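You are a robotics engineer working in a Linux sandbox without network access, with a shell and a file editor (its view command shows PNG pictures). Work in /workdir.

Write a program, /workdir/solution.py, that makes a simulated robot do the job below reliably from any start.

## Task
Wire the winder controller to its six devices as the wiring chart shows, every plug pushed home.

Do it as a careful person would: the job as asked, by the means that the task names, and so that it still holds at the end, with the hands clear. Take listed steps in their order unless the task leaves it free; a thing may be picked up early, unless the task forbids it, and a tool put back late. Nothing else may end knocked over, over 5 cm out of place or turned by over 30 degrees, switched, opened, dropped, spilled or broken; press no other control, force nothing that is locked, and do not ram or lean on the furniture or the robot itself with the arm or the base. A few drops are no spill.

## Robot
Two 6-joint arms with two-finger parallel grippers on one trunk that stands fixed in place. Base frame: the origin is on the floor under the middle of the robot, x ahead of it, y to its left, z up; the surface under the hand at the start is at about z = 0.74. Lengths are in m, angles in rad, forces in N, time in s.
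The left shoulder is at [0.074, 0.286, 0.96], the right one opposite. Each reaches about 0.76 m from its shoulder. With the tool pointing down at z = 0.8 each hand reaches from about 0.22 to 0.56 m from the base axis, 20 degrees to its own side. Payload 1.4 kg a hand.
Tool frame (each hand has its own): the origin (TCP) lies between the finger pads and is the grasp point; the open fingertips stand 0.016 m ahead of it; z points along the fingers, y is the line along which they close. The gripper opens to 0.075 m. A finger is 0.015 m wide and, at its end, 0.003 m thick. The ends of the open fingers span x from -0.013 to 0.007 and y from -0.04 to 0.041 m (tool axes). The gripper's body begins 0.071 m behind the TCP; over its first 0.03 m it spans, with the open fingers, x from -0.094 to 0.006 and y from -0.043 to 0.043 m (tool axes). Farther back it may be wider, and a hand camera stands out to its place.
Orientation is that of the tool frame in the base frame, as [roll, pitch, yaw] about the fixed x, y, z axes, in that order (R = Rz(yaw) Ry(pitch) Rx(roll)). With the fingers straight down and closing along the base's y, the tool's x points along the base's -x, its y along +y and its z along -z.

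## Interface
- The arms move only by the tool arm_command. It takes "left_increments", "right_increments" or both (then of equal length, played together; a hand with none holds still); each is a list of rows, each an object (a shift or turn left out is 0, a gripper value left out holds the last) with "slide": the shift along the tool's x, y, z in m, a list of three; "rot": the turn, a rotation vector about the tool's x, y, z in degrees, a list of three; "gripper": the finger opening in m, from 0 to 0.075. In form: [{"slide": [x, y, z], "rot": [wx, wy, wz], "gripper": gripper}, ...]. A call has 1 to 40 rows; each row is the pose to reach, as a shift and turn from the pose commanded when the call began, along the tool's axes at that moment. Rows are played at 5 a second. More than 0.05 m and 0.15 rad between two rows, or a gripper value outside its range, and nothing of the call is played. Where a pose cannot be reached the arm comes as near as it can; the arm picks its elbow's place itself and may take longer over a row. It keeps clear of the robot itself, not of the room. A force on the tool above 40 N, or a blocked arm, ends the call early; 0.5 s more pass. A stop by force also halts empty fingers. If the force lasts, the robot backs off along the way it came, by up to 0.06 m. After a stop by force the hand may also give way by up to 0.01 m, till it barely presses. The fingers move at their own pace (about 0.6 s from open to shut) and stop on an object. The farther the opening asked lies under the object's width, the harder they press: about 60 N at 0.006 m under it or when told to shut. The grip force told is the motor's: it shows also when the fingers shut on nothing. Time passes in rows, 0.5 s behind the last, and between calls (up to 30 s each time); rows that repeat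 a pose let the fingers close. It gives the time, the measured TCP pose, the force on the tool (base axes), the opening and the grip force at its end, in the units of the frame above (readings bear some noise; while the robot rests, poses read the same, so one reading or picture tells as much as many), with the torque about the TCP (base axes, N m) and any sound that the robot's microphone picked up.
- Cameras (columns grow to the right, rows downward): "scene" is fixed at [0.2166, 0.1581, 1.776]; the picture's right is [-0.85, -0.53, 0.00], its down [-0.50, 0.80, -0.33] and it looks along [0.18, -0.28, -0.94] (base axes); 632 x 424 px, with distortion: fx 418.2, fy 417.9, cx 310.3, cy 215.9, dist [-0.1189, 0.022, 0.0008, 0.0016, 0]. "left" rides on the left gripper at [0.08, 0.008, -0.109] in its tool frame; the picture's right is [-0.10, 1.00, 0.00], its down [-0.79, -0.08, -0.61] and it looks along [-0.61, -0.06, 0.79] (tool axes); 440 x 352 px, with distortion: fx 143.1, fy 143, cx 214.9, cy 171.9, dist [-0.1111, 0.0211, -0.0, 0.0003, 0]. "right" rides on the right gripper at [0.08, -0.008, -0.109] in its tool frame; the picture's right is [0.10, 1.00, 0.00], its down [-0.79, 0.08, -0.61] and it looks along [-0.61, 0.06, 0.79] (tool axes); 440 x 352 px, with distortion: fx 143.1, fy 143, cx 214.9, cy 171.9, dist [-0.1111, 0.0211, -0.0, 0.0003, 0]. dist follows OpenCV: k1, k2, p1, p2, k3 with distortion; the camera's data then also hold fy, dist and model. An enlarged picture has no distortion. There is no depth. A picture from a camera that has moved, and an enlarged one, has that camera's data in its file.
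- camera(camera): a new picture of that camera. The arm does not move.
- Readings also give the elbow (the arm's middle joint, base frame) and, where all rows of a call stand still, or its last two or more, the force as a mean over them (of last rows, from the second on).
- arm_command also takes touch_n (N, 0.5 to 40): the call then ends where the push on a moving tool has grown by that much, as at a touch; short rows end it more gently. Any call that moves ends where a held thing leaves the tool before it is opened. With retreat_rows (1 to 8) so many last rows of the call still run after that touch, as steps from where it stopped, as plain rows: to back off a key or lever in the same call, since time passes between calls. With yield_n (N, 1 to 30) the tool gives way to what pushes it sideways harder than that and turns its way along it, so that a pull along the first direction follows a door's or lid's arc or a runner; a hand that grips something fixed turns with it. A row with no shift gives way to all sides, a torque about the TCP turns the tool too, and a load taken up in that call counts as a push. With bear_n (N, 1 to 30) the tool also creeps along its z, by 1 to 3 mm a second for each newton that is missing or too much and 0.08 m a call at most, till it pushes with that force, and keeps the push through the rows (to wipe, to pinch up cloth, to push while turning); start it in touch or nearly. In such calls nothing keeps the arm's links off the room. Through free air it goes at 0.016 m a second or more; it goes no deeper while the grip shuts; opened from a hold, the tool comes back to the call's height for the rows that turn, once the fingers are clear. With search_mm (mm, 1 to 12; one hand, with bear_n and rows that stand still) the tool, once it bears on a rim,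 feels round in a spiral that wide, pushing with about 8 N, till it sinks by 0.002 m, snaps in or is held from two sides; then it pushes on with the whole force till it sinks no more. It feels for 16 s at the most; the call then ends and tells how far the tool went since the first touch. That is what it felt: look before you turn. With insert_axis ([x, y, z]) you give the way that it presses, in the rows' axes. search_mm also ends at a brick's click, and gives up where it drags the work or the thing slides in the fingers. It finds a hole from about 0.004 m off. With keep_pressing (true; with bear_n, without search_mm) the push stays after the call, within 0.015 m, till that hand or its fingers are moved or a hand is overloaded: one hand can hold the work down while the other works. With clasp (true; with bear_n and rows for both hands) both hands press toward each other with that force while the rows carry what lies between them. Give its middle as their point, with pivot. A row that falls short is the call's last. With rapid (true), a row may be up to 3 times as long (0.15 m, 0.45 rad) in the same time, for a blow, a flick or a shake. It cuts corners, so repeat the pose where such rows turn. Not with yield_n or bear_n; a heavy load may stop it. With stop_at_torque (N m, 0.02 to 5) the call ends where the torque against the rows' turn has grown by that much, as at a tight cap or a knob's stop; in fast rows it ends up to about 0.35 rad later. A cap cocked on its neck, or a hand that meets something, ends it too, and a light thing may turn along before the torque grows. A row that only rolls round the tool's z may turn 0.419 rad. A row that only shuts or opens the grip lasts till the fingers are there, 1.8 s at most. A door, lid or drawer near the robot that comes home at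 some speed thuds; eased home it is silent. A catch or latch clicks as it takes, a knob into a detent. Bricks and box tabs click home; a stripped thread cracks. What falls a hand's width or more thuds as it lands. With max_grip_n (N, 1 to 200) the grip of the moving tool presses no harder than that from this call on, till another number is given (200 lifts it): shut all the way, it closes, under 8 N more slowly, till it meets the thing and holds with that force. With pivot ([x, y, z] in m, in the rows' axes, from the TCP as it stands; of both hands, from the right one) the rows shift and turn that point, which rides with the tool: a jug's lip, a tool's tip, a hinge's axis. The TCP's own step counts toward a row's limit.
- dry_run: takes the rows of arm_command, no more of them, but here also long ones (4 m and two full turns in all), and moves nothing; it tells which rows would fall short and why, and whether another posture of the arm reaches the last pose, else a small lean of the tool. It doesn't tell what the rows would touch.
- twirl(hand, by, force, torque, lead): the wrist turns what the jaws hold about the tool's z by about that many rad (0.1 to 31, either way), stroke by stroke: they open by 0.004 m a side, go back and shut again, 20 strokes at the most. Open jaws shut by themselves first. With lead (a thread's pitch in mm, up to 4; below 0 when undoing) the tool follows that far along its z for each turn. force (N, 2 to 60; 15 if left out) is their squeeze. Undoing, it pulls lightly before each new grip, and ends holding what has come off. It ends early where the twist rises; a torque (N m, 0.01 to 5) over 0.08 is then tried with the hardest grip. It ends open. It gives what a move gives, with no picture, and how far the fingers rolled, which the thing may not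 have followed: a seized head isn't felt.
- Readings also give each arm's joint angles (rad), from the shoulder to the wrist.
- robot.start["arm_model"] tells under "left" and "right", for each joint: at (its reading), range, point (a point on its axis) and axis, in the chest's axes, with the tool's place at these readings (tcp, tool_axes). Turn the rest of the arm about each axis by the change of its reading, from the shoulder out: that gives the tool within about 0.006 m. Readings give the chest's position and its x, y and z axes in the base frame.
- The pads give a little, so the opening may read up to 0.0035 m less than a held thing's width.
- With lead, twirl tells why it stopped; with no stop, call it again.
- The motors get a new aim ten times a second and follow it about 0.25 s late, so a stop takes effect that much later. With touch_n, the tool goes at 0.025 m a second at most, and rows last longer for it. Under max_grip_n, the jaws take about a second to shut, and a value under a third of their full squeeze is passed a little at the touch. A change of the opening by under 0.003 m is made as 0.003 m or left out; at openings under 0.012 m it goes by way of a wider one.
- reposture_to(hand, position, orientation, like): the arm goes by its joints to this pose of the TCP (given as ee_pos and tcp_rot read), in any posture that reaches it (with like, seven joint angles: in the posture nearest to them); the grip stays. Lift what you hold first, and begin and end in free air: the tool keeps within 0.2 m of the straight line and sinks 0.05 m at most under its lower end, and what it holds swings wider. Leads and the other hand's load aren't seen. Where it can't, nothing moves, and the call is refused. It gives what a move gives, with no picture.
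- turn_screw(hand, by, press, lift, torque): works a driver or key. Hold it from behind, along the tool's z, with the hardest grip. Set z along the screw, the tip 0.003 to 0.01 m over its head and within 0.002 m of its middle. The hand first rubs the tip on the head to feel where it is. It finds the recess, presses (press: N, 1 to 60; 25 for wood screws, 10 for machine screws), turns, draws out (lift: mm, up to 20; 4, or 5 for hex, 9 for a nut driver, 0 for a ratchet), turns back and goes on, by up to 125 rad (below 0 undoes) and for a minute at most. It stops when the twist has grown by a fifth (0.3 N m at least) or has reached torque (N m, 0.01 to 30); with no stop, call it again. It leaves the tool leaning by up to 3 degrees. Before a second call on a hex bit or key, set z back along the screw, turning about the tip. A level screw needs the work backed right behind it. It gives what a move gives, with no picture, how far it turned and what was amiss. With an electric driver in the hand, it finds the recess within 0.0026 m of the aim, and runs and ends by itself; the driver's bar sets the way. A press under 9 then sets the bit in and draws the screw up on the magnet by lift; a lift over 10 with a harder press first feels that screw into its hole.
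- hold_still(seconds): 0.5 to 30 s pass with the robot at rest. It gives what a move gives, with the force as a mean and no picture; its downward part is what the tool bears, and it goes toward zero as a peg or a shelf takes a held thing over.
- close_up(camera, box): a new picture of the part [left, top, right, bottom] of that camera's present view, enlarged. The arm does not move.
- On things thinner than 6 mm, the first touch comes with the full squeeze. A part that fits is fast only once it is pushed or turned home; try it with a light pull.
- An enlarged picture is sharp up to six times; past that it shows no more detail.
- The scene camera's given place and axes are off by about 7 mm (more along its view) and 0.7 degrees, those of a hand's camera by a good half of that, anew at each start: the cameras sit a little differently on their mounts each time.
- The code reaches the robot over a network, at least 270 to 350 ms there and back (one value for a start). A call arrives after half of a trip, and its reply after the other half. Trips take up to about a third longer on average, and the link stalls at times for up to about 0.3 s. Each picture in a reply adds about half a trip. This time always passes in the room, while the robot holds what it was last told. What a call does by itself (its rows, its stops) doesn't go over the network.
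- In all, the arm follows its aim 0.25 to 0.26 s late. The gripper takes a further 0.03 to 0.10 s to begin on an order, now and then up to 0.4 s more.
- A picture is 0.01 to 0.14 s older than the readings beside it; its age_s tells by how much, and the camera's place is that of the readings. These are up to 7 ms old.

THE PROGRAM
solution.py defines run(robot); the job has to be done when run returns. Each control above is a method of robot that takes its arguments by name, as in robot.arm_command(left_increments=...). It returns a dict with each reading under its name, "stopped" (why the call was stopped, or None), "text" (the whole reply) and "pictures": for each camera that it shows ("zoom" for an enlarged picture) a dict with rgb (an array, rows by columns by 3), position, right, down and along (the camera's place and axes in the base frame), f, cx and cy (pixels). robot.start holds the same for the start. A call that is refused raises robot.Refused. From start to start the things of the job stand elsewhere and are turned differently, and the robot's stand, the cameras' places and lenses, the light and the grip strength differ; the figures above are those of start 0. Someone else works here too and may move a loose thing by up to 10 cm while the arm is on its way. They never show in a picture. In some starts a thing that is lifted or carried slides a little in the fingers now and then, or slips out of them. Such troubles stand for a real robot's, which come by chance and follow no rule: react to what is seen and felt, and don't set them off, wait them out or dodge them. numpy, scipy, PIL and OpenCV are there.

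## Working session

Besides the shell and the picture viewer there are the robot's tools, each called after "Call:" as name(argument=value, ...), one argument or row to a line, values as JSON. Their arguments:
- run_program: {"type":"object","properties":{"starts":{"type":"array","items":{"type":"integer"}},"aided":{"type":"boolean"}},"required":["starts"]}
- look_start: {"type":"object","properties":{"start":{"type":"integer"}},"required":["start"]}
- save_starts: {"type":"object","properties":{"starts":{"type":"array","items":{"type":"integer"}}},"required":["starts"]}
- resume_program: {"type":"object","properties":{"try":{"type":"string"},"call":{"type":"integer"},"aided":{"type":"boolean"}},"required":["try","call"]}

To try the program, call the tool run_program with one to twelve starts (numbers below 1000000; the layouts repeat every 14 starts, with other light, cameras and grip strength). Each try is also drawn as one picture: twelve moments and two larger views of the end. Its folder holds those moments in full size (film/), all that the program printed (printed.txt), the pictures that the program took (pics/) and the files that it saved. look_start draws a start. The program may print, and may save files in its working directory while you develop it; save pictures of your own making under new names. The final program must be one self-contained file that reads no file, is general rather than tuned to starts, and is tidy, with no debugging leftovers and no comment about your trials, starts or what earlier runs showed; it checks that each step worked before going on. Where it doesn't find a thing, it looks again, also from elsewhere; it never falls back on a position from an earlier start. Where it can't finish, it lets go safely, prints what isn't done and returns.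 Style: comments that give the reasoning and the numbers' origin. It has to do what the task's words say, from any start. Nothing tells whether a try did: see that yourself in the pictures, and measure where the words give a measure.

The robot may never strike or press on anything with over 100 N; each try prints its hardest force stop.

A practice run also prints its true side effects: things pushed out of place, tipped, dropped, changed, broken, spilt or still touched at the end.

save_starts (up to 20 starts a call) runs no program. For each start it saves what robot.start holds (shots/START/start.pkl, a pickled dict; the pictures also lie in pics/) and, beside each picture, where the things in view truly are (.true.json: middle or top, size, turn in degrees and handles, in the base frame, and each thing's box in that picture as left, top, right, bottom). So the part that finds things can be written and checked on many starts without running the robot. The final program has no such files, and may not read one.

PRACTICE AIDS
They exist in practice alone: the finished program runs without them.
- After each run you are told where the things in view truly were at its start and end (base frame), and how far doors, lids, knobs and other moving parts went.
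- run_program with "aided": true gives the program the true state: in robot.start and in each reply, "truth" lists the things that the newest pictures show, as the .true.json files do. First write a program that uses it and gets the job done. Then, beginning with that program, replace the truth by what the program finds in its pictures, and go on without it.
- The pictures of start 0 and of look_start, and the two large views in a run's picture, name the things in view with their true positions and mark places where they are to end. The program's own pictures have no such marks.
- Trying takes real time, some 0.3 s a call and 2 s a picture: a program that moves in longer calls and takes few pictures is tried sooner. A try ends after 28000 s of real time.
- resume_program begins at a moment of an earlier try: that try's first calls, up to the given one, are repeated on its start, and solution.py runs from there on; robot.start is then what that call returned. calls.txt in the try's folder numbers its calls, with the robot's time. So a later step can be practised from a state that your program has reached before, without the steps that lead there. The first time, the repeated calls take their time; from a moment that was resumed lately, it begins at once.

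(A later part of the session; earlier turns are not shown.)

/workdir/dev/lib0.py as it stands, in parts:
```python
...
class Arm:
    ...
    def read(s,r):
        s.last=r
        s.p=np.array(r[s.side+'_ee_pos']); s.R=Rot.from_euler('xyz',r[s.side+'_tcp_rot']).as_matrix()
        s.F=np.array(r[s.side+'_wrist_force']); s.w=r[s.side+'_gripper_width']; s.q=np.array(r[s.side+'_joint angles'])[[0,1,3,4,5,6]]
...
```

```bash
cd /workdir; cat src/40_plugs.py src/45_cords.py
```

```text
# ---- Plugs in pictures -------------------------------------------------------------------
BENCH_GREEN = np.float32([0.56, 1, 0.74])          # red, green and blue, in a light that shows the white lead white
# Hue and half its range, in degrees.
HUES = {"red": (358, 13), "orange": (23, 11), "yellow": (49, 14), "blue": (213, 20), "purple": (272, 33)}
COLOURS = [*HUES, "white"]
# The plug's radius along its axis, the cord included, for telling what it hides.
PROFILE = np.array([(-0.05, CORD_RADIUS + 0.001), (TAIL, CONE_RADII[0]), (BARREL_REAR - 1e-5, CONE_RADII[1]),
                    (BARREL_REAR, BARREL_RADIUS), (BARREL_FRONT, BARREL_RADIUS), (BARREL_FRONT + 1e-5, NUT_RADIUS),
                    (NUT_FRONT, NUT_RADIUS), (NUT_FRONT + 1e-5, PIN_RADIUS), (PIN_TIP, PIN_RADIUS)])


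def colour_masks(rgb):
    """Which pixels have each lead's colour, and which the grey of metal. The bench tells the colour cast and brightness."""
    rgb = cv2.GaussianBlur(rgb, (0, 0), 0.8) / 255
    green = rgb[rgb[..., 1] > 1.15 * rgb[..., ::2].max(2) + 0.02]
    bench = np.median(green, 0) if len(green) > 0.05 * rgb[..., 0].size else 0.5 * BENCH_GREEN
    hue, saturation, value = cv2.split(cv2.cvtColor(rgb * BENCH_GREEN * bench[1] / bench, cv2.COLOR_RGB2HSV))
    masks = {name: (np.abs((hue - middle + 180) % 360 - 180) < half) & (saturation > 0.3) & (value > 0.15)
             for name, (middle, half) in HUES.items()}
    masks["grey"] = (saturation < 0.3) & (value > 0.5 * bench[1])
    masks["white"] = (saturation < 0.22) & (value > 1.2 * bench[1])
    return masks


def hull_mask(view, solids, margin=0):
    """The pixels covered by convex solids, each given by its corners."""
    mask = np.zeros(view.rgb.shape[:2], np.uint8)
    for corners in solids:
        if (carry(inverse(view.camera), corners)[:, 2] > 0.02).all():
            cv2.fillConvexPoly(mask, cv2.convexHull(np.round(view.project(corners)).astype(np.int32)), 1)
    return cv2.dilate(mask, np.ones((2 * margin + 1,) * 2)) > 0


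def finger_mask(view, margin=2):
    sections = carry(view.tool, finger_sections(view.width))
    return hull_mask(view, np.concatenate([sections[:, 1:], sections[:, :-1]], 2).reshape(-1, 8, 3), margin)


def pick_pixels(view, mask, pixels, outside=False):
    rows, columns = (np.clip(np.round(pixels[..., k]).astype(int), 0, mask.shape[1 - k] - 1) for k in (1, 0))
    return np.where(view.inside(pixels), mask[rows, columns], outside)


def facing(plug, eye):
    """The plug's frame, rolled so that its z points toward the eye."""
    axis = plug[..., :3, 0]
    across = unit(np.cross(eye - plug[..., :3, 3], axis))
    return pose(np.stack([axis, across, np.cross(axis, across)], -1), plug[..., :3, 3])


def surface(along, radius, angles):
    """Points round the axis in a facing frame; angle 0 faces the eye."""
    along, radius, angles = np.broadcast_arrays(np.reshape(along, (-1, 1)), np.reshape(radius, (-1, 1)), angles)
    return np.stack([along, radius * np.sin(angles), radius * np.cos(angles)], -1).reshape(-1, 3)


PROBES = {"barrel": surface([-0.015, -0.01, -0.005, 0, 0.005], BARREL_RADIUS, np.radians([-50, 0, 50])),
          "cone": surface([-0.031, -0.026, -0.022], [CORD_RADIUS, 0.004, 0.005], [0.0]),
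          "nut": surface([0.0105, 0.014], NUT_RADIUS, np.radians([-45, 0, 45])),
          "pin": surface([0.02, 0.025], PIN_RADIUS, [0.0]),
          "beside": surface([-0.027, -0.014, -0.005, 0.004], [0.0095, 0.011, 0.011, 0.011], np.radians([-90, 90]))}


def plug_likeness(view, colour, plugs):
    """0 to 1 for each of the poses: a coloured barrel and cone, a grey nut and pin, and nothing like it beside."""
    frames, masks = facing(plugs, view.eye)[..., None, :, :], masks_of(view)
    pixels = {part: view.project(carry(frames, points)) for part, points in PROBES.items()}
    light = {part: sample(view.rgb[..., 1], pixels[part]) for part in pixels}
    score = 1.0
    for part, where in pixels.items():
        coloured = pick_pixels(view, masks[colour], where)
        if colour == "white" and part != "barrel":     # the nut is a duller white
            coloured &= light[part] > 0.83 * np.median(light["barrel"], -1, keepdims=True)
        good = {"barrel": coloured, "cone": coloured, "beside": ~coloured}.get(
            part, pick_pixels(view, masks["grey"], where) & ~coloured)
        shown = ~pick_pixels(view, masks["fingers"], where, outside=True)
        # A hidden probe counts as half a hit.
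        share = np.where(shown, good, 0.5).mean(-1)
        score = score * {"barrel": share ** 2, "cone": 0.5 + share / 2, "pin": 0.7 + 0.3 * share}.get(part, share)
    return score


def masks_of(view):
    if not hasattr(view, "masks"):
        view.masks = dict(colour_masks(view.rgb), fingers=finger_mask(view) if hasattr(view, "tool") else None)
    return view.masks


def find_plugs(view, colour, hidden):
    """Plugs of a colour that lie on the bench, as (likeness, frame); hidden masks the pixels of other things."""
    mask = cv2.morphologyEx((masks_of(view)[colour] & ~hidden).astype(np.uint8), cv2.MORPH_CLOSE, np.ones((3, 3)))
    depth = cv2.distanceTransform(mask, cv2.DIST_L2, 5)
    rows, columns = np.nonzero((depth > 2.5) & (depth == cv2.dilate(depth, np.ones((5, 5)))))
    places = view.on_level(np.column_stack([columns, rows]), LYING_Z)
    radii = depth[rows, columns] * view.pixel_size(places)
    found, tried = [], []
    for k in np.argsort(-radii):
        # A barrel is 8 mm in radius, a cord 2; farther off than 0.55 m a plug is too small to judge.
        if (0.005 < radii[k] < 0.013 and norm(places[k] - view.eye) < 0.55
                and all(norm(places[k] - other) > 0.007 for other in tried)):
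            tried.append(places[k])
            axes = level(np.radians(np.arange(0, 360, 7.5)))[:, None]
            plugs = frame(places[k] + axes * np.linspace(-0.006, 0.016, 12)[:, None], axes).reshape(-1, 4, 4)
            scores = plug_likeness(view, colour, plugs)
            if scores.max() > 0.4:
                best = plugs[scores > 0.97 * scores.max()]
                found.append((scores.max(), frame(best[:, :3, 3].mean(0), unit(best[:, :3, 0].mean(0)))))
    plugs = []
    for score, plug in sorted(found, key=lambda item: -item[0]):
        if all(norm(plug[:3, 3] - other[:3, 3]) > 0.016 for _, other in plugs):
            plugs.append((score, plug))
    return plugs


def alike(plug, other):
    """Whether two sightings are of a plug that hasn't moved, within what a view from above can tell."""
    distance, angle = gap(plug, other)
    return distance < 0.015 and angle < rad(20)


def plug_edges(plug, eye):
    """Points on the edges of a plug that the eye can see, and points just beyond them along those edges."""
    seen_from = facing(plug, eye)
    eye = carry(inverse(seen_from), eye)
    points, ahead = [], []
    for first, last, count in ((1, 2, 5), (3, 4, 12), (5, 6, 3), (7, 8, 4)):       # outlines of the four parts
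        along, radius = np.linspace(PROFILE[first], PROFILE[last], count + 2).T
        slope = (radius[-1] - radius[0]) / (along[-1] - along[0])
        angle = math.acos(np.clip((radius[0] + slope * (eye[0] - along[0])) / eye[2], -1, 1))
        points.append(surface(along[1:-1], radius[1:-1], [-angle, angle]))
        ahead.append(surface(along[2:], radius[2:], [-angle, angle]))
    for along, radius in ((BARREL_REAR, BARREL_RADIUS), (BARREL_FRONT, BARREL_RADIUS if eye[0] < 0 else NUT_RADIUS),
                          (NUT_FRONT, NUT_RADIUS), (PIN_TIP - 0.0007, PIN_RADIUS - 0.0002)):
        points.append(surface(along, radius, CIRCLE))
        ahead.append(surface(along, radius, CIRCLE + 0.02))
    points, ahead = np.concatenate(points), np.concatenate(ahead)
    sight = points + unit(eye - points) * np.arange(0.001, 0.04, 0.001)[:, None, None]
    seen = (norm(sight[..., 1:]) > np.interp(sight[..., 0], *PROFILE.T, right=0) - 0.0001).all(0)
    local = inverse(plug) @ seen_from
    return carry(local, points[seen]), carry(local, ahead[seen])


def fit_plug(view, plug, expected, spread):
    """Fits a plug's frame to the edges in a view; also gives the share of its edges that were found.

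    It is drawn toward the expected frame, by the spread of the shift (x, y, z) and the turn (y, z) in that frame.
    """
    image = cv2.GaussianBlur(view.rgb, (0, 0), 0.7)
    millimetre = 0.001 / view.pixel_size(plug[:3, 3])

    def moved(numbers):
        return expected @ pose(turn(np.r_[0, numbers[3:]]), numbers[:3])

    start = inverse(expected) @ plug
    numbers, share = np.r_[start[:3, 3], -math.asin(start[2, 0]), heading_of(start[:3, 0])], 0.0
    for reach in (2.5, 2.0, 1.5, 1.0, 0.8, 0.8):   # mm to each side of where an edge should be
        points, ahead = plug_edges(moved(numbers), view.eye)
        pixels = view.project(carry(moved(numbers), points))
        normals = unit(view.project(carry(moved(numbers), ahead)) - pixels) @ [[0, 1], [-1, 0]]
        shown = ~pick_pixels(view, masks_of(view)["fingers"], pixels, outside=True)
        if shown.sum() < 25:
            return plug, 0.0
        points, pixels, normals = points[shown], pixels[shown], normals[shown]
        steps = np.linspace(-1, 1, 41)[:, None] * max(reach * millimetre, 2.0)
        strength = norm(np.gradient(sample(image, pixels + steps[..., None] * normals), steps[:, 0], axis=0))
        # The strongest change of colour across the edge counts, a near one more than a far one.
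        peak = (strength * (1 - 0.5 * (steps / steps[-1]) ** 2)).argmax(0)
        height = np.take_along_axis(strength, peak[None], 0)[0]
        weight = (np.abs(steps - steps[peak, 0]) < 2) * np.maximum(strength - 0.7 * height, 0) + 1e-9
        offsets = (steps * weight).sum(0) / weight.sum(0) / millimetre
        trust = np.clip(height / 8, 0, 1) * (peak % 40 > 0)
        slopes = np.column_stack([dot(view.project(carry(moved(numbers + 1e-5 * change), points)) - pixels, normals)
                                  for change in np.eye(5)]) / 1e-5 / millimetre
        step = np.zeros(5)
        for _ in range(6):
            # Neighbouring points err together, so each counts as less sure (0.6 mm) than it is.
            weight = trust / (1 + ((offsets - slopes @ step) / (0.35 * reach)) ** 2) / 0.6 ** 2
            step = np.linalg.solve((slopes.T * weight) @ slopes + np.diag(spread ** -2.0),
                                   (slopes.T * weight) @ offsets - numbers / spread ** 2)
        numbers = numbers + step
        share = np.mean((np.abs(offsets - slopes @ step) < max(0.45, 0.7 / millimetre)) & (trust > 0.4))
    return moved(numbers), float(share)


def fit_lying(view, plug):
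    # It may rest on a cord or a base plate, and the arm's calibration is good to about 2 mm.
    lying = frame(np.r_[plug[:2, 3], LYING_Z], level(heading_of(plug[:3, 0])))
    return fit_plug(view, plug, lying, np.array([0.02, 0.02, 0.002, 0.04, 0.5]))


def plug_solids(plug, margin=0.0005):
    """Corners of convex solids that cover a plug: pin, nut and barrel, cone and the start of the cord."""
    parts = ((NUT_FRONT, PIN_TIP, PIN_RADIUS), (BARREL_REAR, NUT_FRONT, NUT_RADIUS), (-0.04, BARREL_REAR, CONE_RADII[1]))
    return [carry(plug, surface([rear, front], radius + margin, CIRCLE[::3])) for rear, front, radius in parts]


def fit_socket(view, row, socket, *plugs):
    """A socket's frame shifted within its face onto the ring as seen past the plugs, and the correlation (up to 1)."""
    hidden = masks_of(view)["fingers"] | hull_mask(view, [part for plug in plugs for part in plug_solids(plug)], 1)
    step, half, play = 0.0002, 100, 30             # a patch 40 mm across that may be shifted by 6 mm
    z, y = np.mgrid[-half - play:half + play + 1, -half - play:half + play + 1] * step
    radius = np.hypot(y, z)
    # The light parts: round the hole and outside the controller's dark ring, or the device's white ring.
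    light = ((radius > 0.0056) & (radius < 0.0096) | (radius > RING_RADIUS[row]) if row == "controller"
             else (radius > 0.0094) & (radius < RING_RADIUS[row]))
    pattern = cv2.GaussianBlur(light.astype(np.float32), (0, 0), 2)
    y, z, radius = (grid[play:-play, play:-play] for grid in (y, z, radius))
    pixels = view.project(carry(socket, np.stack([0 * y, y, z], -1)))
    shown = (~pick_pixels(view, hidden, pixels, outside=True) & (radius < half * step)).astype(np.float32)
    if shown.mean() < 0.05:
        return socket, 0.0
    patch = np.log(sample(view.rgb @ np.float32([0.2, 0.2, 0.6]), pixels) + 25).astype(np.float32)
    scores = np.nan_to_num(cv2.matchTemplate(pattern, patch, cv2.TM_CCOEFF_NORMED, mask=shown), posinf=0)
    best = np.unravel_index(scores.argmax(), scores.shape)
    return socket @ pose(np.eye(3), [0, (play - best[1]) * step, (play - best[0]) * step]), float(scores.max())


def standing_out(view, row, socket, colour):
    """How far a plug of that colour stands out of a socket; None if the view shows none there."""
    for _ in range(2):
        socket = fit_socket(view, row, socket, seat(socket), seat(socket) @ back_by(0.008))[0]
    plugs = seat(socket) @ back_by(np.arange(-0.003, 0.0131, 0.001))
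    likeness = plug_likeness(view, colour, plugs)
    if likeness.max() < 0.25:
        return None
    # The hole keeps the plug on the socket's axis, so only its depth is free.
    plug = fit_plug(view, plugs[likeness > 0.97 * likeness.max()].mean(0), seat(socket),
                    np.array([0.01, 0.0004, 0.0004, 0.02, 0.02]))[0]
    return -carry(inverse(seat(socket)), plug[:3, 3])[0]


# ---- Cords in pictures -------------------------------------------------------------------
# A cord is stiff and arches from a seated plug: the length along it, and its height over the bench there.
ARCH = (0.0, 0.09, 0.17, 0.24), (SOCKET_Z - BENCH_Z, 0.036, 0.016, CORD_RADIUS)
RAISED_Z = BENCH_Z + 0.008                         # the fingertips can get past a cord that is lower than this


def cord_labels(view, colour, hidden):
    """The connected patches of a colour, less specks and glints."""
    mask = (masks_of(view)[colour] & ~hidden).astype(np.uint8)
    if colour in ("orange", "yellow"):             # red and orange blur into the green through these hues
        mask = cv2.morphologyEx(mask, cv2.MORPH_OPEN, np.ones((3, 3)))
    _, labels, sizes, _ = cv2.connectedComponentsWithStats(mask)
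    return np.where(sizes[labels, cv2.CC_STAT_AREA] >= 20, labels, 0)


def cord_points(view, colour, hidden):
    """Points of a lead as if it lay flat on the bench, one to each 5 mm square."""
    points = view.on_level(np.argwhere(cord_labels(view, colour, hidden))[:, ::-1], BENCH_Z + CORD_RADIUS)
    _, square, count = np.unique(np.round(points / 0.005), axis=0, return_inverse=True, return_counts=True)
    return np.column_stack([np.bincount(square.ravel(), column, len(count)) / count for column in points.T])


def lengths_along(points, start):
    """How far along a cord each of its points is from the start; hidden stretches are bridged the shortest way."""
    distances = cdist(*[np.vstack([start, points])] * 2) + 1e-6
    links = np.where(distances < 0.014, distances, minimum_spanning_tree(distances).toarray())
    return dijkstra(links, directed=False, indices=0)[1:]


def raise_arches(points, eyes, seats):
    """Moves a cord's points up their lines of sight to the height that the cord has so near its seated plugs."""
    for _ in range(3 if seats and len(points) else 0):
        height = BENCH_Z + np.interp(np.min([lengths_along(points, seat) for seat in seats], 0), *ARCH)
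        points = points + (eyes - points) * ((height - points[:, 2]) / (eyes - points)[:, 2])[:, None]
    return points


def crossed(view, colour, plug, hidden):
    """Whether another cord runs over the plug: 12 mm2 of it show on the plug, and it goes on beside it."""
    inner, outer = (hull_mask(view, plug_solids(plug, margin)[:2]) for margin in (-0.002, 0.004))
    for other in COLOURS:
        if other != colour and masks_of(view)[other][inner].any():
            labels = cord_labels(view, other, hidden)
            on_plug = labels[inner & (labels > 0)]
            if np.isin(on_plug, labels[~outer]).sum() * view.pixel_size(plug[:3, 3]) ** 2 > 12e-6:
                return True
    return False


def straight_stretch(points, near):
    """A frame on the cord near a point, as if a plug lay there; None where the cord isn't plain and flat."""
    points = points[norm(flat(points - near)) < 0.018]
    if len(points) < 5 or points[:, 2].max() > RAISED_Z:
        return None
    _, spread, axes = np.linalg.svd(flat(points - points.mean(0)) / math.sqrt(len(points)))
    return frame(flat(points.mean(0)) + LYING_Z * UP, axes[0]) if spread[0] > 0.008 and spread[1] < 0.0022 else None


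def final_loop(first, second):
    """Where a cord will lie between two seats: a curve that leaves both along their axes, at the cord's length."""
    share = np.linspace(0, 1, 81)[:, None]
    for reach in np.arange(0.05, 0.4, 0.01):
        a, b, c, d = (carry(end, -back * AHEAD) for end, back in ((first, 0), (first, reach), (second, reach), (second, 0)))
        points = (1 - share) ** 3 * a + 3 * share * (1 - share) * ((1 - share) * b + share * c) + share ** 3 * d
        along = np.r_[0, norm(np.diff(points, axis=0)).cumsum()]
        if along[-1] > LEAD_SPAN - 0.01:
            break
    return flat(points) + np.outer(BENCH_Z + np.interp(np.minimum(along, along[-1] - along), *ARCH), UP)
```

```bash
cd /workdir; cp dev/final.py dev/final_C.py; cp dev/final.py solution.py; rm -rf src_v13; cp -r src src_v13; python -c "import ast;ast.parse(open('solution.py').read())"; md5sum solution.py
```

```text
30cc68f278cdaec5894fb626a6559ac8  solution.py
```

Call:
run_program(
  starts=[140,141,142,147],
)

```text
start 140: the program ran to its end; ended at 788 s after 289 calls; force stops 0; side effects: none; picture: runs/048_start140/film.png
truly, at the start (base frame, m): orange lead middle [0.342, -0.021, 0.743]; orange plug middle [0.319, 0.212, 0.748], turned 5.0 degrees; orange plug middle [0.364, -0.254, 0.748], turned -174.0 degrees; purple lead middle [0.52, -0.221, 0.743]; purple plug middle [0.467, 0.007, 0.748], turned 13.0 degrees; purple plug middle [0.573, -0.448, 0.748], turned -167.0 degrees; yellow lead middle [0.425, -0.181, 0.743]; yellow plug middle [0.401, 0.052, 0.748], turned 6.0 degrees; yellow plug middle [0.448, -0.413, 0.748], turned -175.0 degrees; red lead middle [0.302, -0.123, 0.743]; red plug middle [0.311, 0.111, 0.748], turned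 -2.0 degrees; red plug middle [0.292, -0.357, 0.748], turned 178.0 degrees; blue lead middle [0.527, -0.051, 0.743]; blue plug middle [0.537, 0.183, 0.748], turned -3.0 degrees; blue plug middle [0.516, -0.284, 0.749], turned 175.0 degrees; white lead middle [0.416, -0.035, 0.744]
truly, at the end (base frame, m): orange lead middle [0.373, 0.044, 0.762]; orange plug middle [0.335, 0.223, 0.782], turned 0.0 degrees; orange plug middle [0.554, -0.01, 0.783], turned -91.0 degrees; purple lead middle [0.411, 0.028, 0.76]; purple plug middle [0.425, 0.224, 0.782], turned 0.0 degrees; purple plug middle [0.554, -0.07, 0.782], turned -90.0 degrees; yellow lead middle [0.44, 0.089, 0.759]; yellow plug middle [0.515, 0.224, 0.782], turned 0.0 degrees; yellow plug middle [0.554, 0.05, 0.782], turned -90.0 degrees; red lead middle [0.381, -0.256, 0.759]; red plug middle [0.335, -0.424, 0.782], turned -180.0 degrees; red plug middle [0.554, -0.25, 0.782], turned -91.0 degrees; blue lead middle [0.419, -0.235, 0.76]; blue plug middle [0.554, -0.19, 0.782], turned -90.0 degrees; blue plug middle [0.425, -0.424, 0.782], turned -180.0 degrees; white lead middle [0.455, -0.24, 0.768]
The yellow lead goes from controller socket 1 to left socket 3
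The orange lead goes from controller socket 2 to left socket 1
The purple lead goes from controller socket 3 to left socket 2
The white lead goes from controller socket 4 to right socket 1
The blue lead goes from controller socket 5 to right socket 2
The red lead goes from controller socket 6 to right socket 3
Connection of the blue lead by the right hand
Connection of the blue lead by the right hand
Connection of the red lead by the right hand
Connection of the red lead by the right hand
Connection of the white lead by the right hand
Connection of the white lead by the right hand
Trouble: the white plug did not go home
Connection of the white lead by the right hand
Connection of the yellow lead by the left hand
Connection of the yellow lead by the left hand
Connection of the purple lead by the right hand
Connection of the purple lead by the left hand
Connection of the orange lead by the right hand
Connection of the orange lead by the right hand
Connection of the orange lead by the right hand
Connection of the orange lead by the right hand
All twelve plugs are home.

start 141: the program ran to its end; ended at 1046 s after 365 calls; force stops 0; side effects: cw purple lead a on the floor; cw purple lead b on the floor; picture: runs/048_start141/film.png
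truly, at the start (base frame, m): orange lead middle [0.304, -0.046, 0.743]; orange plug middle [0.283, 0.187, 0.748], turned 5.0 degrees; orange plug middle [0.325, -0.279, 0.748], turned -175.0 degrees; purple lead middle [0.471, -0.259, 0.743]; purple plug middle [0.426, -0.03, 0.748], turned 11.0 degrees; purple plug middle [0.515, -0.489, 0.748], turned -169.0 degrees; yellow lead middle [0.369, -0.179, 0.743]; yellow plug middle [0.341, 0.04, 0.748], turned -13.0 degrees; yellow plug middle [0.43, -0.396, 0.748], turned -178.0 degrees; red lead middle [0.261, -0.126, 0.743]; red plug middle [0.25, 0.108, 0.748], turned 3.0 degrees; red plug middle [0.272, -0.36, 0.748], turned -177.0 degrees; blue lead middle [0.511, -0.014, 0.743]; blue plug middle [0.542, 0.218, 0.748], turned -8.0 degrees; blue plug middle [0.48, -0.246, 0.748], turned 173.0 degrees; white lead middle [0.379, -0.075, 0.744]
truly, at the end (base frame, m): orange lead middle [0.323, 0.043, 0.76]; orange plug middle [0.285, 0.224, 0.782], turned 0.0 degrees; orange plug middle [0.504, -0.01, 0.782], turned -91.0 degrees; purple lead middle [0.111, 0.195, 0.046]; purple plug middle [-0.088, 0.265, 0.017], turned -149.0 degrees; yellow lead middle [0.429, 0.07, 0.765]; yellow plug middle [0.465, 0.224, 0.782], turned 0.0 degrees; yellow plug middle [0.504, 0.05, 0.782], turned -89.0 degrees; red lead middle [0.33, -0.257, 0.759]; red plug middle [0.285, -0.424, 0.782], turned -180.0 degrees; red plug middle [0.504, -0.25, 0.782], turned -91.0 degrees; blue lead middle [0.378, -0.231, 0.761]; blue plug middle [0.504, -0.19, 0.782], turned -91.0 degrees; blue plug middle [0.375, -0.424, 0.782], turned 180.0 degrees; white lead middle [0.407, -0.234, 0.762]; white plug middle [0.465, -0.424, 0.782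], turned -180.0 degrees
The yellow lead goes from controller socket 1 to left socket 3
The orange lead goes from controller socket 2 to left socket 1
The purple lead goes from controller socket 3 to left socket 2
The white lead goes from controller socket 4 to right socket 1
The blue lead goes from controller socket 5 to right socket 2
The red lead goes from controller socket 6 to right socket 3
Connection of the blue lead by the right hand
Connection of the blue lead by the right hand
Connection of the red lead by the right hand
Connection of the red lead by the right hand
Connection of the white lead by the right hand
Connection of the white lead by the right hand
Connection of the yellow lead by the right hand
Connection of the yellow lead by the left hand
Connection of the purple lead by the right hand
Connection of the purple lead by the right hand
Connection of the purple lead by the right hand
Trouble: the purple plug did not go home
Connection of the orange lead by the right hand
Connection of the orange lead by the right hand
Trouble: no lead can be taken as it lies
Trouble: no lead can be taken as it lies
Trouble: no lead can be taken as it lies
Trouble: no lead can be taken as it lies
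Trouble: no lead can be taken as it lies
Trouble: no lead can be taken as it lies
the purple plug is not known to be home in controller socket 3; the purple plug is not known to be home in left socket 2

start 142: the program ran to its end; ended at 909 s after 323 calls; force stops 0; side effects: none; picture: runs/048_start142/film.png
truly, at the start (base frame, m): orange lead middle [0.286, -0.022, 0.743]; orange plug middle [0.298, 0.212, 0.748], turned -3.0 degrees; orange plug middle [0.275, -0.256, 0.748], turned 177.0 degrees; purple lead middle [0.41, -0.134, 0.744]; purple plug middle [0.46, 0.094, 0.748], turned -8.0 degrees; purple plug middle [0.375, -0.364, 0.748], turned -177.0 degrees; yellow lead middle [0.305, -0.154, 0.743]; yellow plug middle [0.297, 0.08, 0.748], turned -1.0 degrees; yellow plug middle [0.318, -0.388, 0.748], turned -177.0 degrees; red lead middle [0.221, -0.077, 0.743]; red plug middle [0.234, 0.157, 0.748], turned -3.0 degrees; red plug middle [0.207, -0.31, 0.748], turned 177.0 degrees; blue lead middle [0.408, -0.069, 0.744]; blue plug middle [0.401, 0.164, 0.748], turned -5.0 degrees; blue plug middle [0.426, -0.301, 0.748], turned -177.0 degrees; white lead middle [0.411, -0.013, 0.743]
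truly, at the end (base frame, m): orange lead middle [0.274, 0.042, 0.759]; orange plug middle [0.235, 0.224, 0.782], turned -1.0 degrees; orange plug middle [0.454, -0.01, 0.782], turned -90.0 degrees; purple lead middle [0.31, 0.026, 0.762]; purple plug middle [0.454, -0.07, 0.782], turned -90.0 degrees; purple plug middle [0.325, 0.224, 0.782], turned 0.0 degrees; yellow lead middle [0.428, 0.067, 0.76]; yellow plug middle [0.415, 0.224, 0.782], turned 0.0 degrees; yellow plug middle [0.454, 0.05, 0.782], turned -90.0 degrees; red lead middle [0.288, -0.252, 0.762]; red plug middle [0.235, -0.424, 0.782], turned -180.0 degrees; red plug middle [0.454, -0.25, 0.782], turned -91.0 degrees; blue lead middle [0.316, -0.238, 0.759]; blue plug middle [0.325, -0.424, 0.782], turned -180.0 degrees; blue plug middle [0.454, -0.19, 0.782], turned -91.0 degrees; white lead middle [0.364, -0.232, 0.758]
The yellow lead goes from controller socket 1 to left socket 3
The orange lead goes from controller socket 2 to left socket 1
The purple lead goes from controller socket 3 to left socket 2
The white lead goes from controller socket 4 to right socket 1
The blue lead goes from controller socket 5 to right socket 2
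The red lead goes from controller socket 6 to right socket 3
Connection of the blue lead by the right hand
Connection of the blue lead by the right hand
Connection of the blue lead by the right hand
Connection of the white lead by the right hand
Connection of the white lead by the right hand
Connection of the red lead by the right hand
Connection of the red lead by the right hand
Connection of the orange lead by the right hand
Connection of the orange lead by the right hand
Connection of the orange lead by the right hand
Connection of the orange lead by the left hand
Connection of the yellow lead by the right hand
Connection of the yellow lead by the right hand
Connection of the yellow lead by the left hand
Connection of the purple lead by the right hand
Trouble: the purple plug did not go home
Connection of the purple lead by the right hand
Connection of the purple lead by the right hand
All twelve plugs are home.

start 147: the program ran to its end; ended at 1036 s after 357 calls; force stops 0; side effects: none; picture: runs/048_start147/film.png
truly, at the start (base frame, m): orange lead middle [0.258, -0.034, 0.743]; orange plug middle [0.265, 0.2, 0.748], turned -2.0 degrees; orange plug middle [0.251, -0.268, 0.748], turned 178.0 degrees; purple lead middle [0.426, -0.168, 0.744]; purple plug middle [0.455, 0.064, 0.748], turned -5.0 degrees; purple plug middle [0.422, -0.401, 0.748], turned -174.0 degrees; yellow lead middle [0.294, -0.146, 0.743]; yellow plug middle [0.285, 0.088, 0.748], turned 2.0 degrees; yellow plug middle [0.302, -0.38, 0.748], turned -178.0 degrees; red lead middle [0.203, -0.124, 0.743]; red plug middle [0.186, 0.109, 0.748], turned 4.0 degrees; red plug middle [0.219, -0.358, 0.748], turned -176.0 degrees; blue lead middle [0.438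, -0.086, 0.743]; blue plug middle [0.409, 0.144, 0.748], turned 0.0 degrees; blue plug middle [0.453, -0.316, 0.748], turned 177.0 degrees; white lead middle [0.353, -0.033, 0.743]
truly, at the end (base frame, m): orange lead middle [0.273, 0.042, 0.759]; orange plug middle [0.235, 0.224, 0.782], turned 0.0 degrees; orange plug middle [0.454, -0.01, 0.782], turned -90.0 degrees; purple lead middle [0.312, 0.025, 0.761]; purple plug middle [0.325, 0.224, 0.782], turned -1.0 degrees; purple plug middle [0.454, -0.07, 0.782], turned -90.0 degrees; yellow lead middle [0.347, 0.083, 0.76]; yellow plug middle [0.454, 0.05, 0.783], turned -91.0 degrees; yellow plug middle [0.415, 0.224, 0.782], turned -1.0 degrees; red lead middle [0.284, -0.254, 0.76]; red plug middle [0.454, -0.25, 0.782], turned -91.0 degrees; red plug middle [0.235, -0.424, 0.782], turned -180.0 degrees; blue lead middle [0.317, -0.236, 0.759]; blue plug middle [0.325, -0.424, 0.782], turned -179.0 degrees; blue plug middle [0.453, -0.19, 0.782], turned -91.0 degrees; white lead middle [0.357, -0.236, 0.761]
The yellow lead goes from controller socket 1 to left socket 3
The orange lead goes from controller socket 2 to left socket 1
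The purple lead goes from controller socket 3 to left socket 2
The white lead goes from controller socket 4 to right socket 1
The blue lead goes from controller socket 5 to right socket 2
The red lead goes from controller socket 6 to right socket 3
Connection of the blue lead by the right hand
Connection of the blue lead by the right hand
Connection of the red lead by the right hand
Connection of the red lead by the right hand
Connection of the orange lead by the right hand
Connection of the orange lead by the right hand
Connection of the white lead by the right hand
Connection of the white lead by the right hand
Connection of the purple lead by the right hand
Connection of the purple lead by the right hand
Relaying of the yellow lead by the left hand
Connection of the yellow lead by the left hand
Trouble: the yellow plug did not go home
Connection of the yellow lead by the right hand
Connection of the yellow lead by the right hand
Connection of the yellow lead by the right hand
Connection of the yellow lead by the left hand
Trouble: the yellow plug did not go home
Connection of the yellow lead by the right hand
All twelve plugs are home.
```

```bash
cd /workdir; md5sum solution.py dev/final_C.py; ls runs/048_start141; cat dev/mont.py; cat dev/pv.py; awk '{print $1,$2,$4}' runs/048_start141/calls.txt | sed -n 150,290p | tr '\n' ';'
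```

```text
30cc68f278cdaec5894fb626a6559ac8  solution.py
30cc68f278cdaec5894fb626a6559ac8  dev/final_C.py
calls.txt
film
film.png
pics
printed.txt
solution.py
import sys,cv2,numpy as np,glob,json
run,cols=sys.argv[1],int(sys.argv[2])
calls=[l.split() for l in open(f'/workdir/runs/{run}/calls.txt') if l.split()[0].isdigit() and 'close_up' in l]
have=sorted(glob.glob(f'/workdir/runs/{run}/pics/*_zoom.png'))
assert len(calls)==len(have),(len(calls),len(have))
F={int(c[0]):(f,c[1]) for c,f in zip(calls,have)}
ids=[]
for part in sys.argv[3].split(','):
    if '-' in part:
        a,b=map(int,part.split('-')); ids+=[i for i in F if a<=i<=b]
    else: ids.append(int(part))
w=int(sys.argv[4]) if len(sys.argv)>4 else 440
ims=[]
for i in ids:
    im=cv2.imread(F[i][0])[::-1,::-1].copy()
    im=cv2.resize(im,(w,w*4//5),interpolation=cv2.INTER_AREA); cv2.putText(im,f'{i} {F[i][1]}',(5,20),0,0.6,(0,255,255),2); ims.append(im)
while len(ims)%cols: ims.append(0*ims[0])
cv2.imwrite('/workdir/v/m.png',np.vstack([np.hstack(ims[i:i+cols]) for i in range(0,len(ims),cols)]))
print(ids)
"""Rebuilds the views of a try that left no log."""
from devrun import *
import main,glob,json
from PIL import Image
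main.DEBUG=lambda *a,**k:None
class Fake:
    class Refused(Exception): pass
    def __init__(s,run):
        s.start=pickle.load(open(f'/workdir/shots/{run.split("start")[1]}/start.pkl','rb'))
        calls=[l.split() for l in open(f'/workdir/runs/{run}/calls.txt') if 'close_up' in l]
        s.files=dict(zip([int(c[0]) for c in calls],sorted(glob.glob(f'/workdir/runs/{run}/pics/*_zoom.png'))))
        s.order=[n for n in s.files if not (n+1 in s.files and s.picture(n)['f']==s.picture(n+1)['f'])]; s.k=0; s.state=dict(s.start); s.arms={side:Arm(s,side) for side in ('left','right')}
    def picture(s,n):
        p=json.load(open(s.files[n][:-3]+'json')); p['rgb']=np.array(Image.open(s.files[n]).convert('RGB')); return p
    def put(s,side,reading):
        s.state[side+'_ee_pos']=reading[:3,3]; s.state[side+'_tcp_rot']=Rotation.from_matrix(reading[:3,:3]).as_euler('xyz')
        s.state[side+'_joint angles']=np.insert(s.arms[side].chain.solve(reading)[0],2,0)
    def arm_command(s,**kw):
        (key,rows),=kw.items(); side=key.split('_')[0]; a=s.arms[side]
        a.command=a.command@pose(turn(np.radians(rows[-1]['rot'])),rows[-1]['slide'])
        seen=View(s.picture(s.order[s.k])).camera@inverse(a.mount)
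        s.put(side,seen if gap(seen,a.command)[0]<0.03 else a.command); return dict(s.state,stopped=None)
    def close_up(s,camera,box):
        s.k+=1; return {'pictures':{'zoom':s.picture(s.order[s.k-1])}}
def load(run):
    R=Fake(run); J=Job(R)
    orig=Arm.take_bearings
    def tb(arm,share=1.0): orig(arm,share); R.arms[arm.side].command=arm.command.copy()
    Arm.take_bearings=tb; J.survey(); Arm.take_bearings=orig
    J.wiring=WIRING
    def view(n,side,width=0.075):
        arm=getattr(J,side); v=View(R.picture(n)); reading=v.camera@inverse(arm.mount); joints=arm.chain.solve(reading)[0]
        v.arm,v.width=arm,width; v.state=v.camera,joints,np.zeros(6),arm.chain.levers(joints); arm.place(v); return v
    return J,view
def auto(view,n,width=0.075):
    vs=[view(n,side,width) for side in ('left','right')]
    return min(vs,key=lambda v: v.rgb.max(2)[finger_mask(v,0)].mean() if finger_mask(v,0).any() else 255)
def replay_looks(J,view,ns):
    J.top_views=[]
    for n in ns:
        v=auto(view,n); J.note_plugs(v); J.top_views.append((v,J.hidden(v)))
    J.note_cords()
150 399.0 arm_command;151 405.6 arm_command;152 408.9 arm_command;153 416.1 arm_command;154 416.4 close_up;155 418.0 arm_command;156 425.8 arm_command;157 430.9 arm_command;158 431.2 close_up;159 434.1 arm_command;160 434.4 close_up;161 439.6 arm_command;162 439.9 close_up;163 440.5 close_up;164 442.5 arm_command;165 444.4 arm_command;166 448.8 arm_command;167 450.5 arm_command;168 454.3 arm_command;169 458.2 arm_command;170 464.2 arm_command;171 464.6 close_up;172 466.1 arm_command;173 474.1 arm_command;174 477.2 arm_command;175 478.9 arm_command;176 479.2 close_up;177 480.7 arm_command;178 482.0 arm_command;179 483.2 arm_command;180 491.0 arm_command;181 496.3 arm_command;182 501.4 arm_command;183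 501.7 close_up;184 504.7 arm_command;185 505.1 close_up;186 510.0 arm_command;187 510.5 close_up;188 512.5 arm_command;189 514.8 arm_command;190 518.1 arm_command;191 519.6 arm_command;192 523.4 arm_command;193 526.3 arm_command;194 532.3 arm_command;195 532.6 close_up;196 534.0 arm_command;197 535.3 arm_command;198 536.5 arm_command;199 544.2 arm_command;200 549.5 arm_command;201 552.6 arm_command;202 554.2 arm_command;203 554.6 close_up;204 556.1 arm_command;205 557.5 arm_command;206 558.7 arm_command;207 566.4 arm_command;208 569.5 arm_command;209 571.3 arm_command;210 571.7 close_up;211 573.1 arm_command;212 574.4 arm_command;213 582.0 arm_command;214 585.1 arm_command;215 586.7 arm_command;216 587.0 close_up;217 588.5 arm_command;218 589.8 arm_command;219 591.0 arm_command;220 598.9 arm_command;221 602.1 arm_command;222 603.6 arm_command;223 608.0 arm_command;224 610.3 arm_command;225 610.6 close_up;226 613.7 arm_command;227 614.0 close_up;228 619.4 arm_command;229 619.8 close_up;230 622.0 arm_command;231 624.1 arm_command;232 628.6 arm_command;233 632.8 arm_command;234 639.2 arm_command;235 639.5 close_up;236 640.9 arm_command;237 647.8 arm_command;238 652.6 arm_command;239 655.3 arm_command;240 656.9 arm_command;241 657.2 close_up;242 658.7 arm_command;243 665.6 arm_command;244 671.0 arm_command;245 671.4 close_up;246 674.3 arm_command;247 674.6 close_up;248 678.1 arm_command;249 678.4 close_up;250 680.5 arm_command;251 682.9 arm_command;252 688.7 arm_command;253 689.0 close_up;254 690.5 arm_command;255 691.8 arm_command;256 698.5 arm_command;257 702.4 arm_command;258 702.8 close_up;259 705.7 arm_command;260 706.1 close_up;261 710.2 arm_command;262 710.5 close_up;263 717.6 arm_command;264 717.9 close_up;265 724.2 arm_command;266 724.5 close_up;267 731.3 arm_command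;268 731.7 close_up;269 736.3 arm_command;270 736.6 close_up;271 742.5 arm_command;272 742.8 close_up;273 751.1 arm_command;274 751.5 close_up;275 760.8 arm_command;276 761.1 close_up;277 764.0 arm_command;278 764.4 close_up;279 768.6 arm_command;280 768.9 close_up;281 776.4 arm_command;282 776.8 close_up;283 782.8 arm_command;284 783.2 close_up;285 789.1 arm_command;286 789.5 close_up;287 794.4 arm_command;288 794.8 close_up;289 800.3 arm_command;290 800.7 close_up;
```

View /workdir/runs/048_start141/film.png

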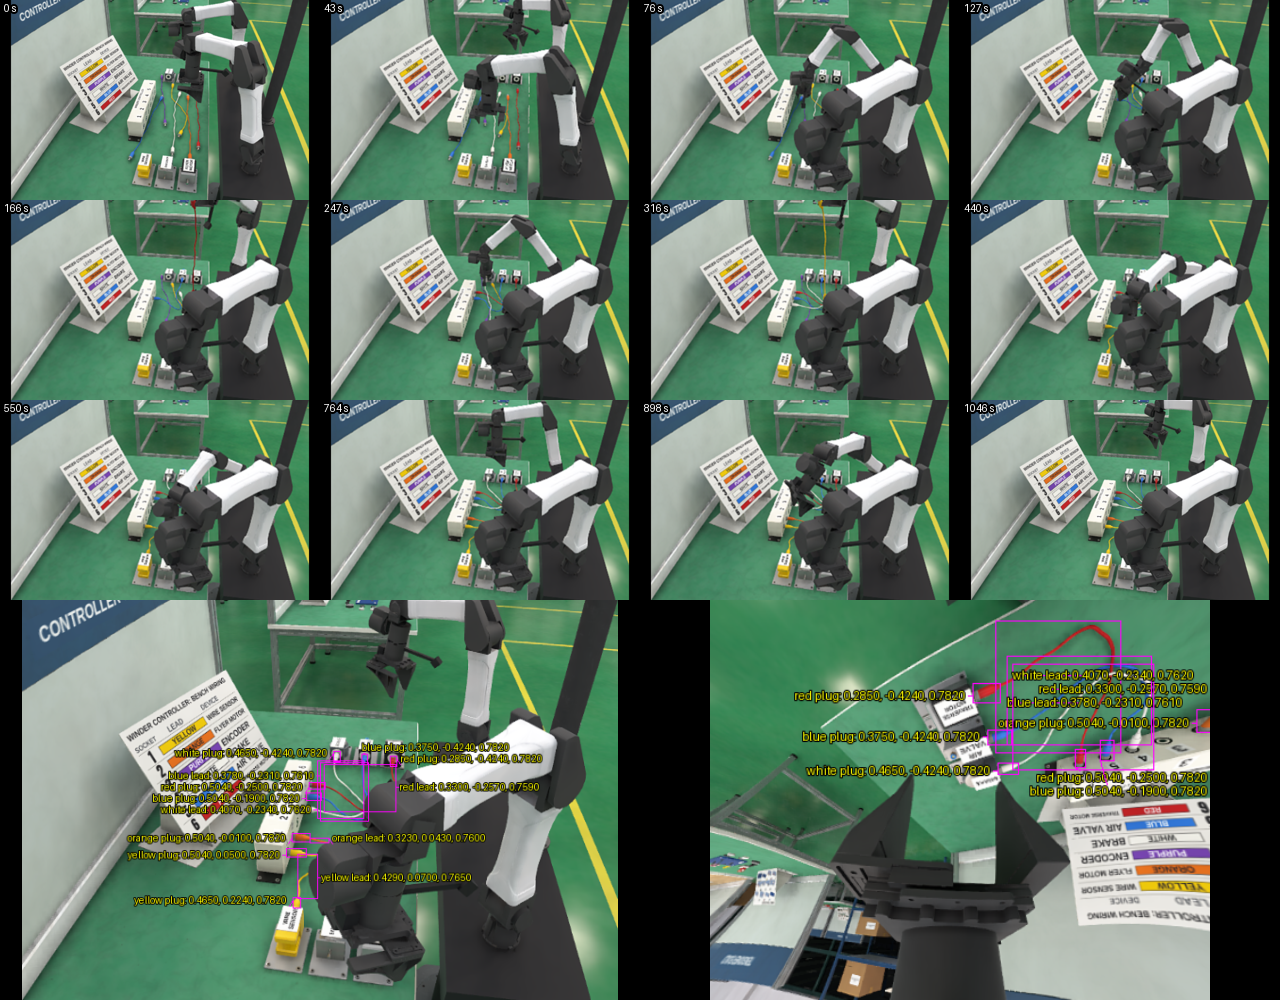

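```bash
cd /workdir; python dev/mont.py 048_start141 4 158-229 440
```

```text
[158, 160, 162, 163, 171, 176, 183, 185, 187, 195, 203, 210, 216, 225, 227, 229]
```

View /workdir/v/m.png

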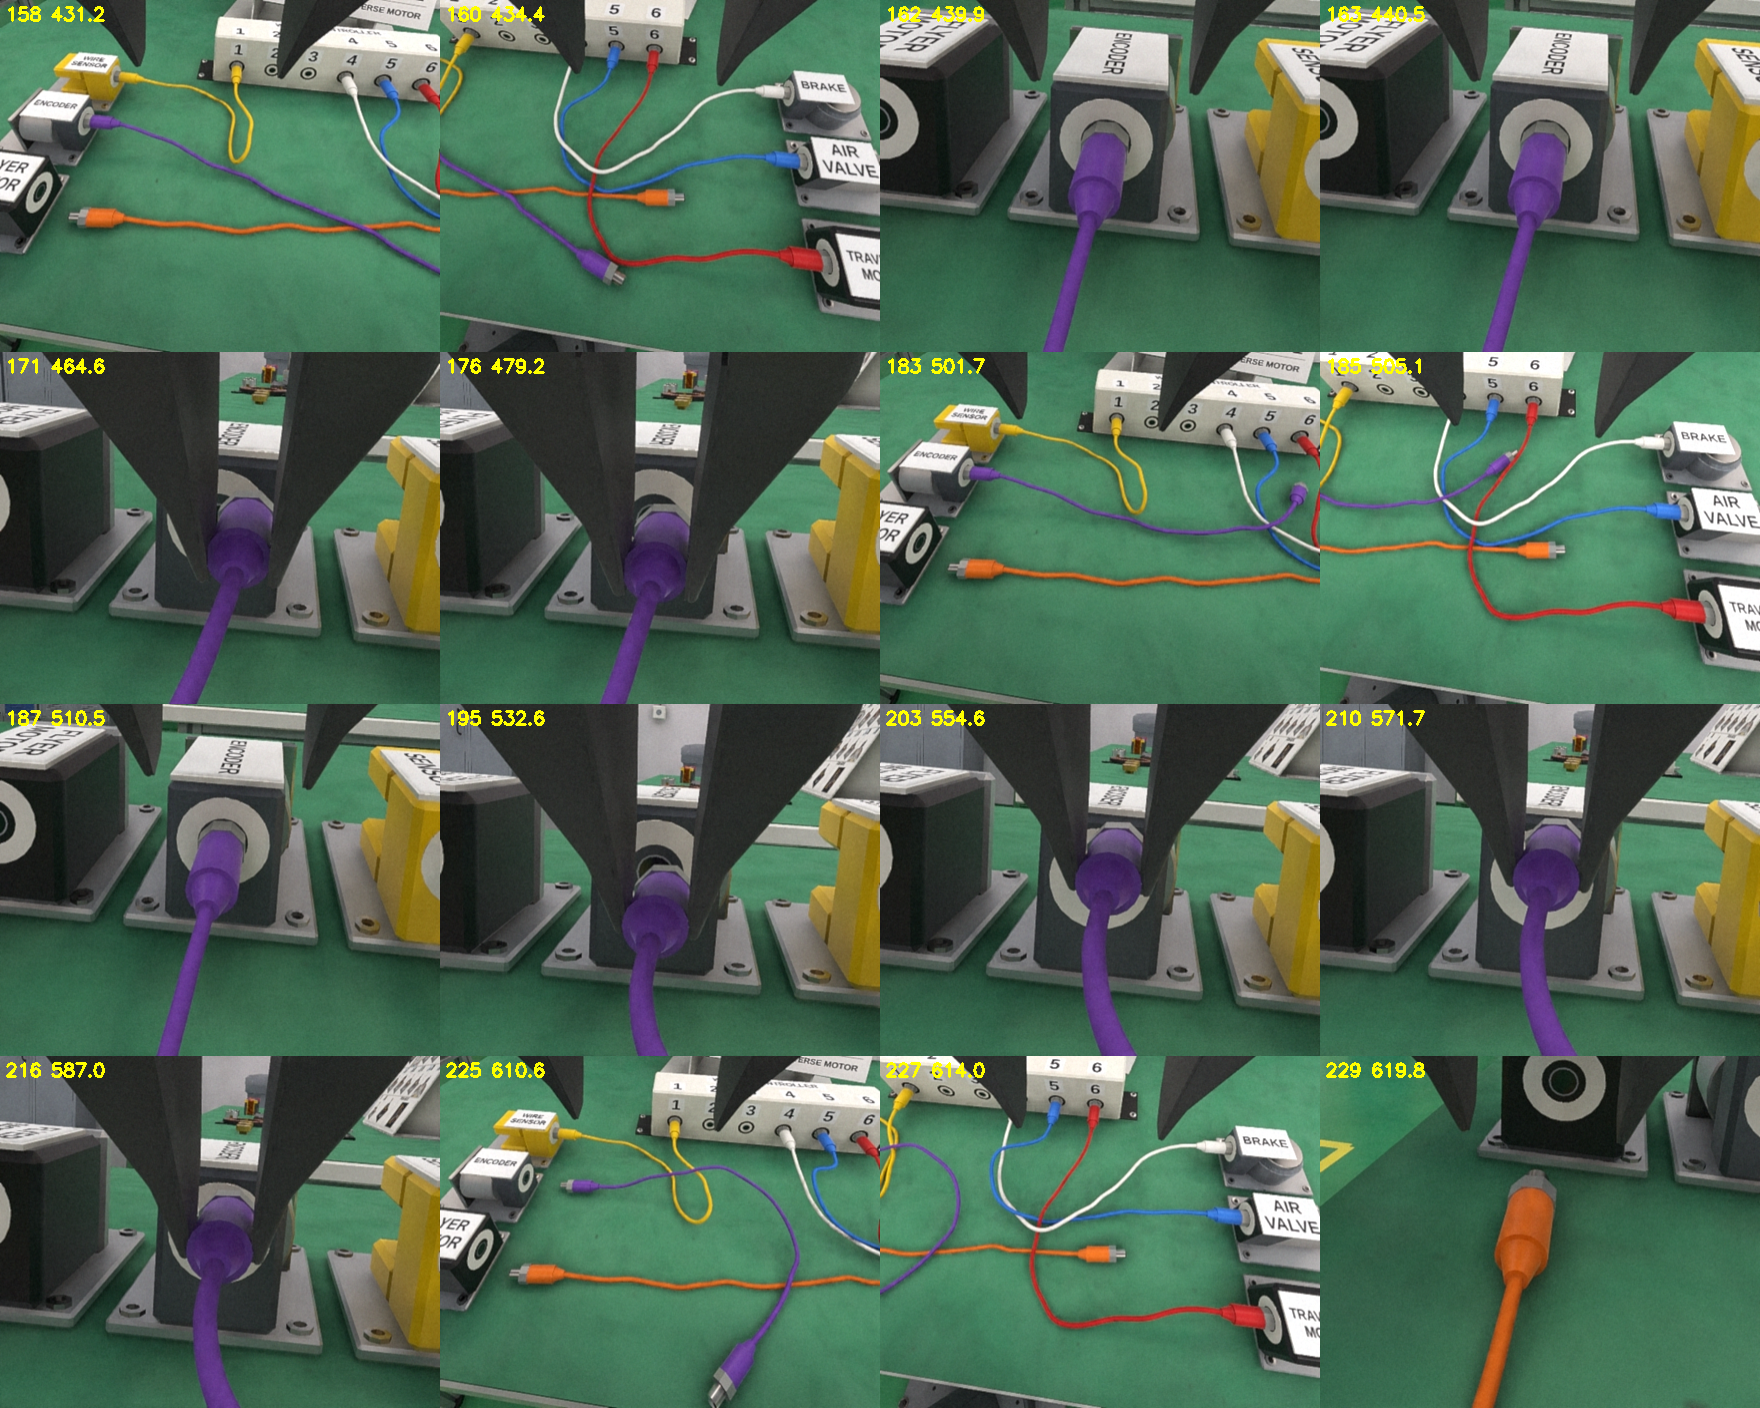

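```bash
cd /workdir; python dev/mont.py 048_start141 4 235-272 440
```

```text
[235, 241, 245, 247, 249, 253, 258, 260, 262, 264, 266, 268, 270, 272]
```

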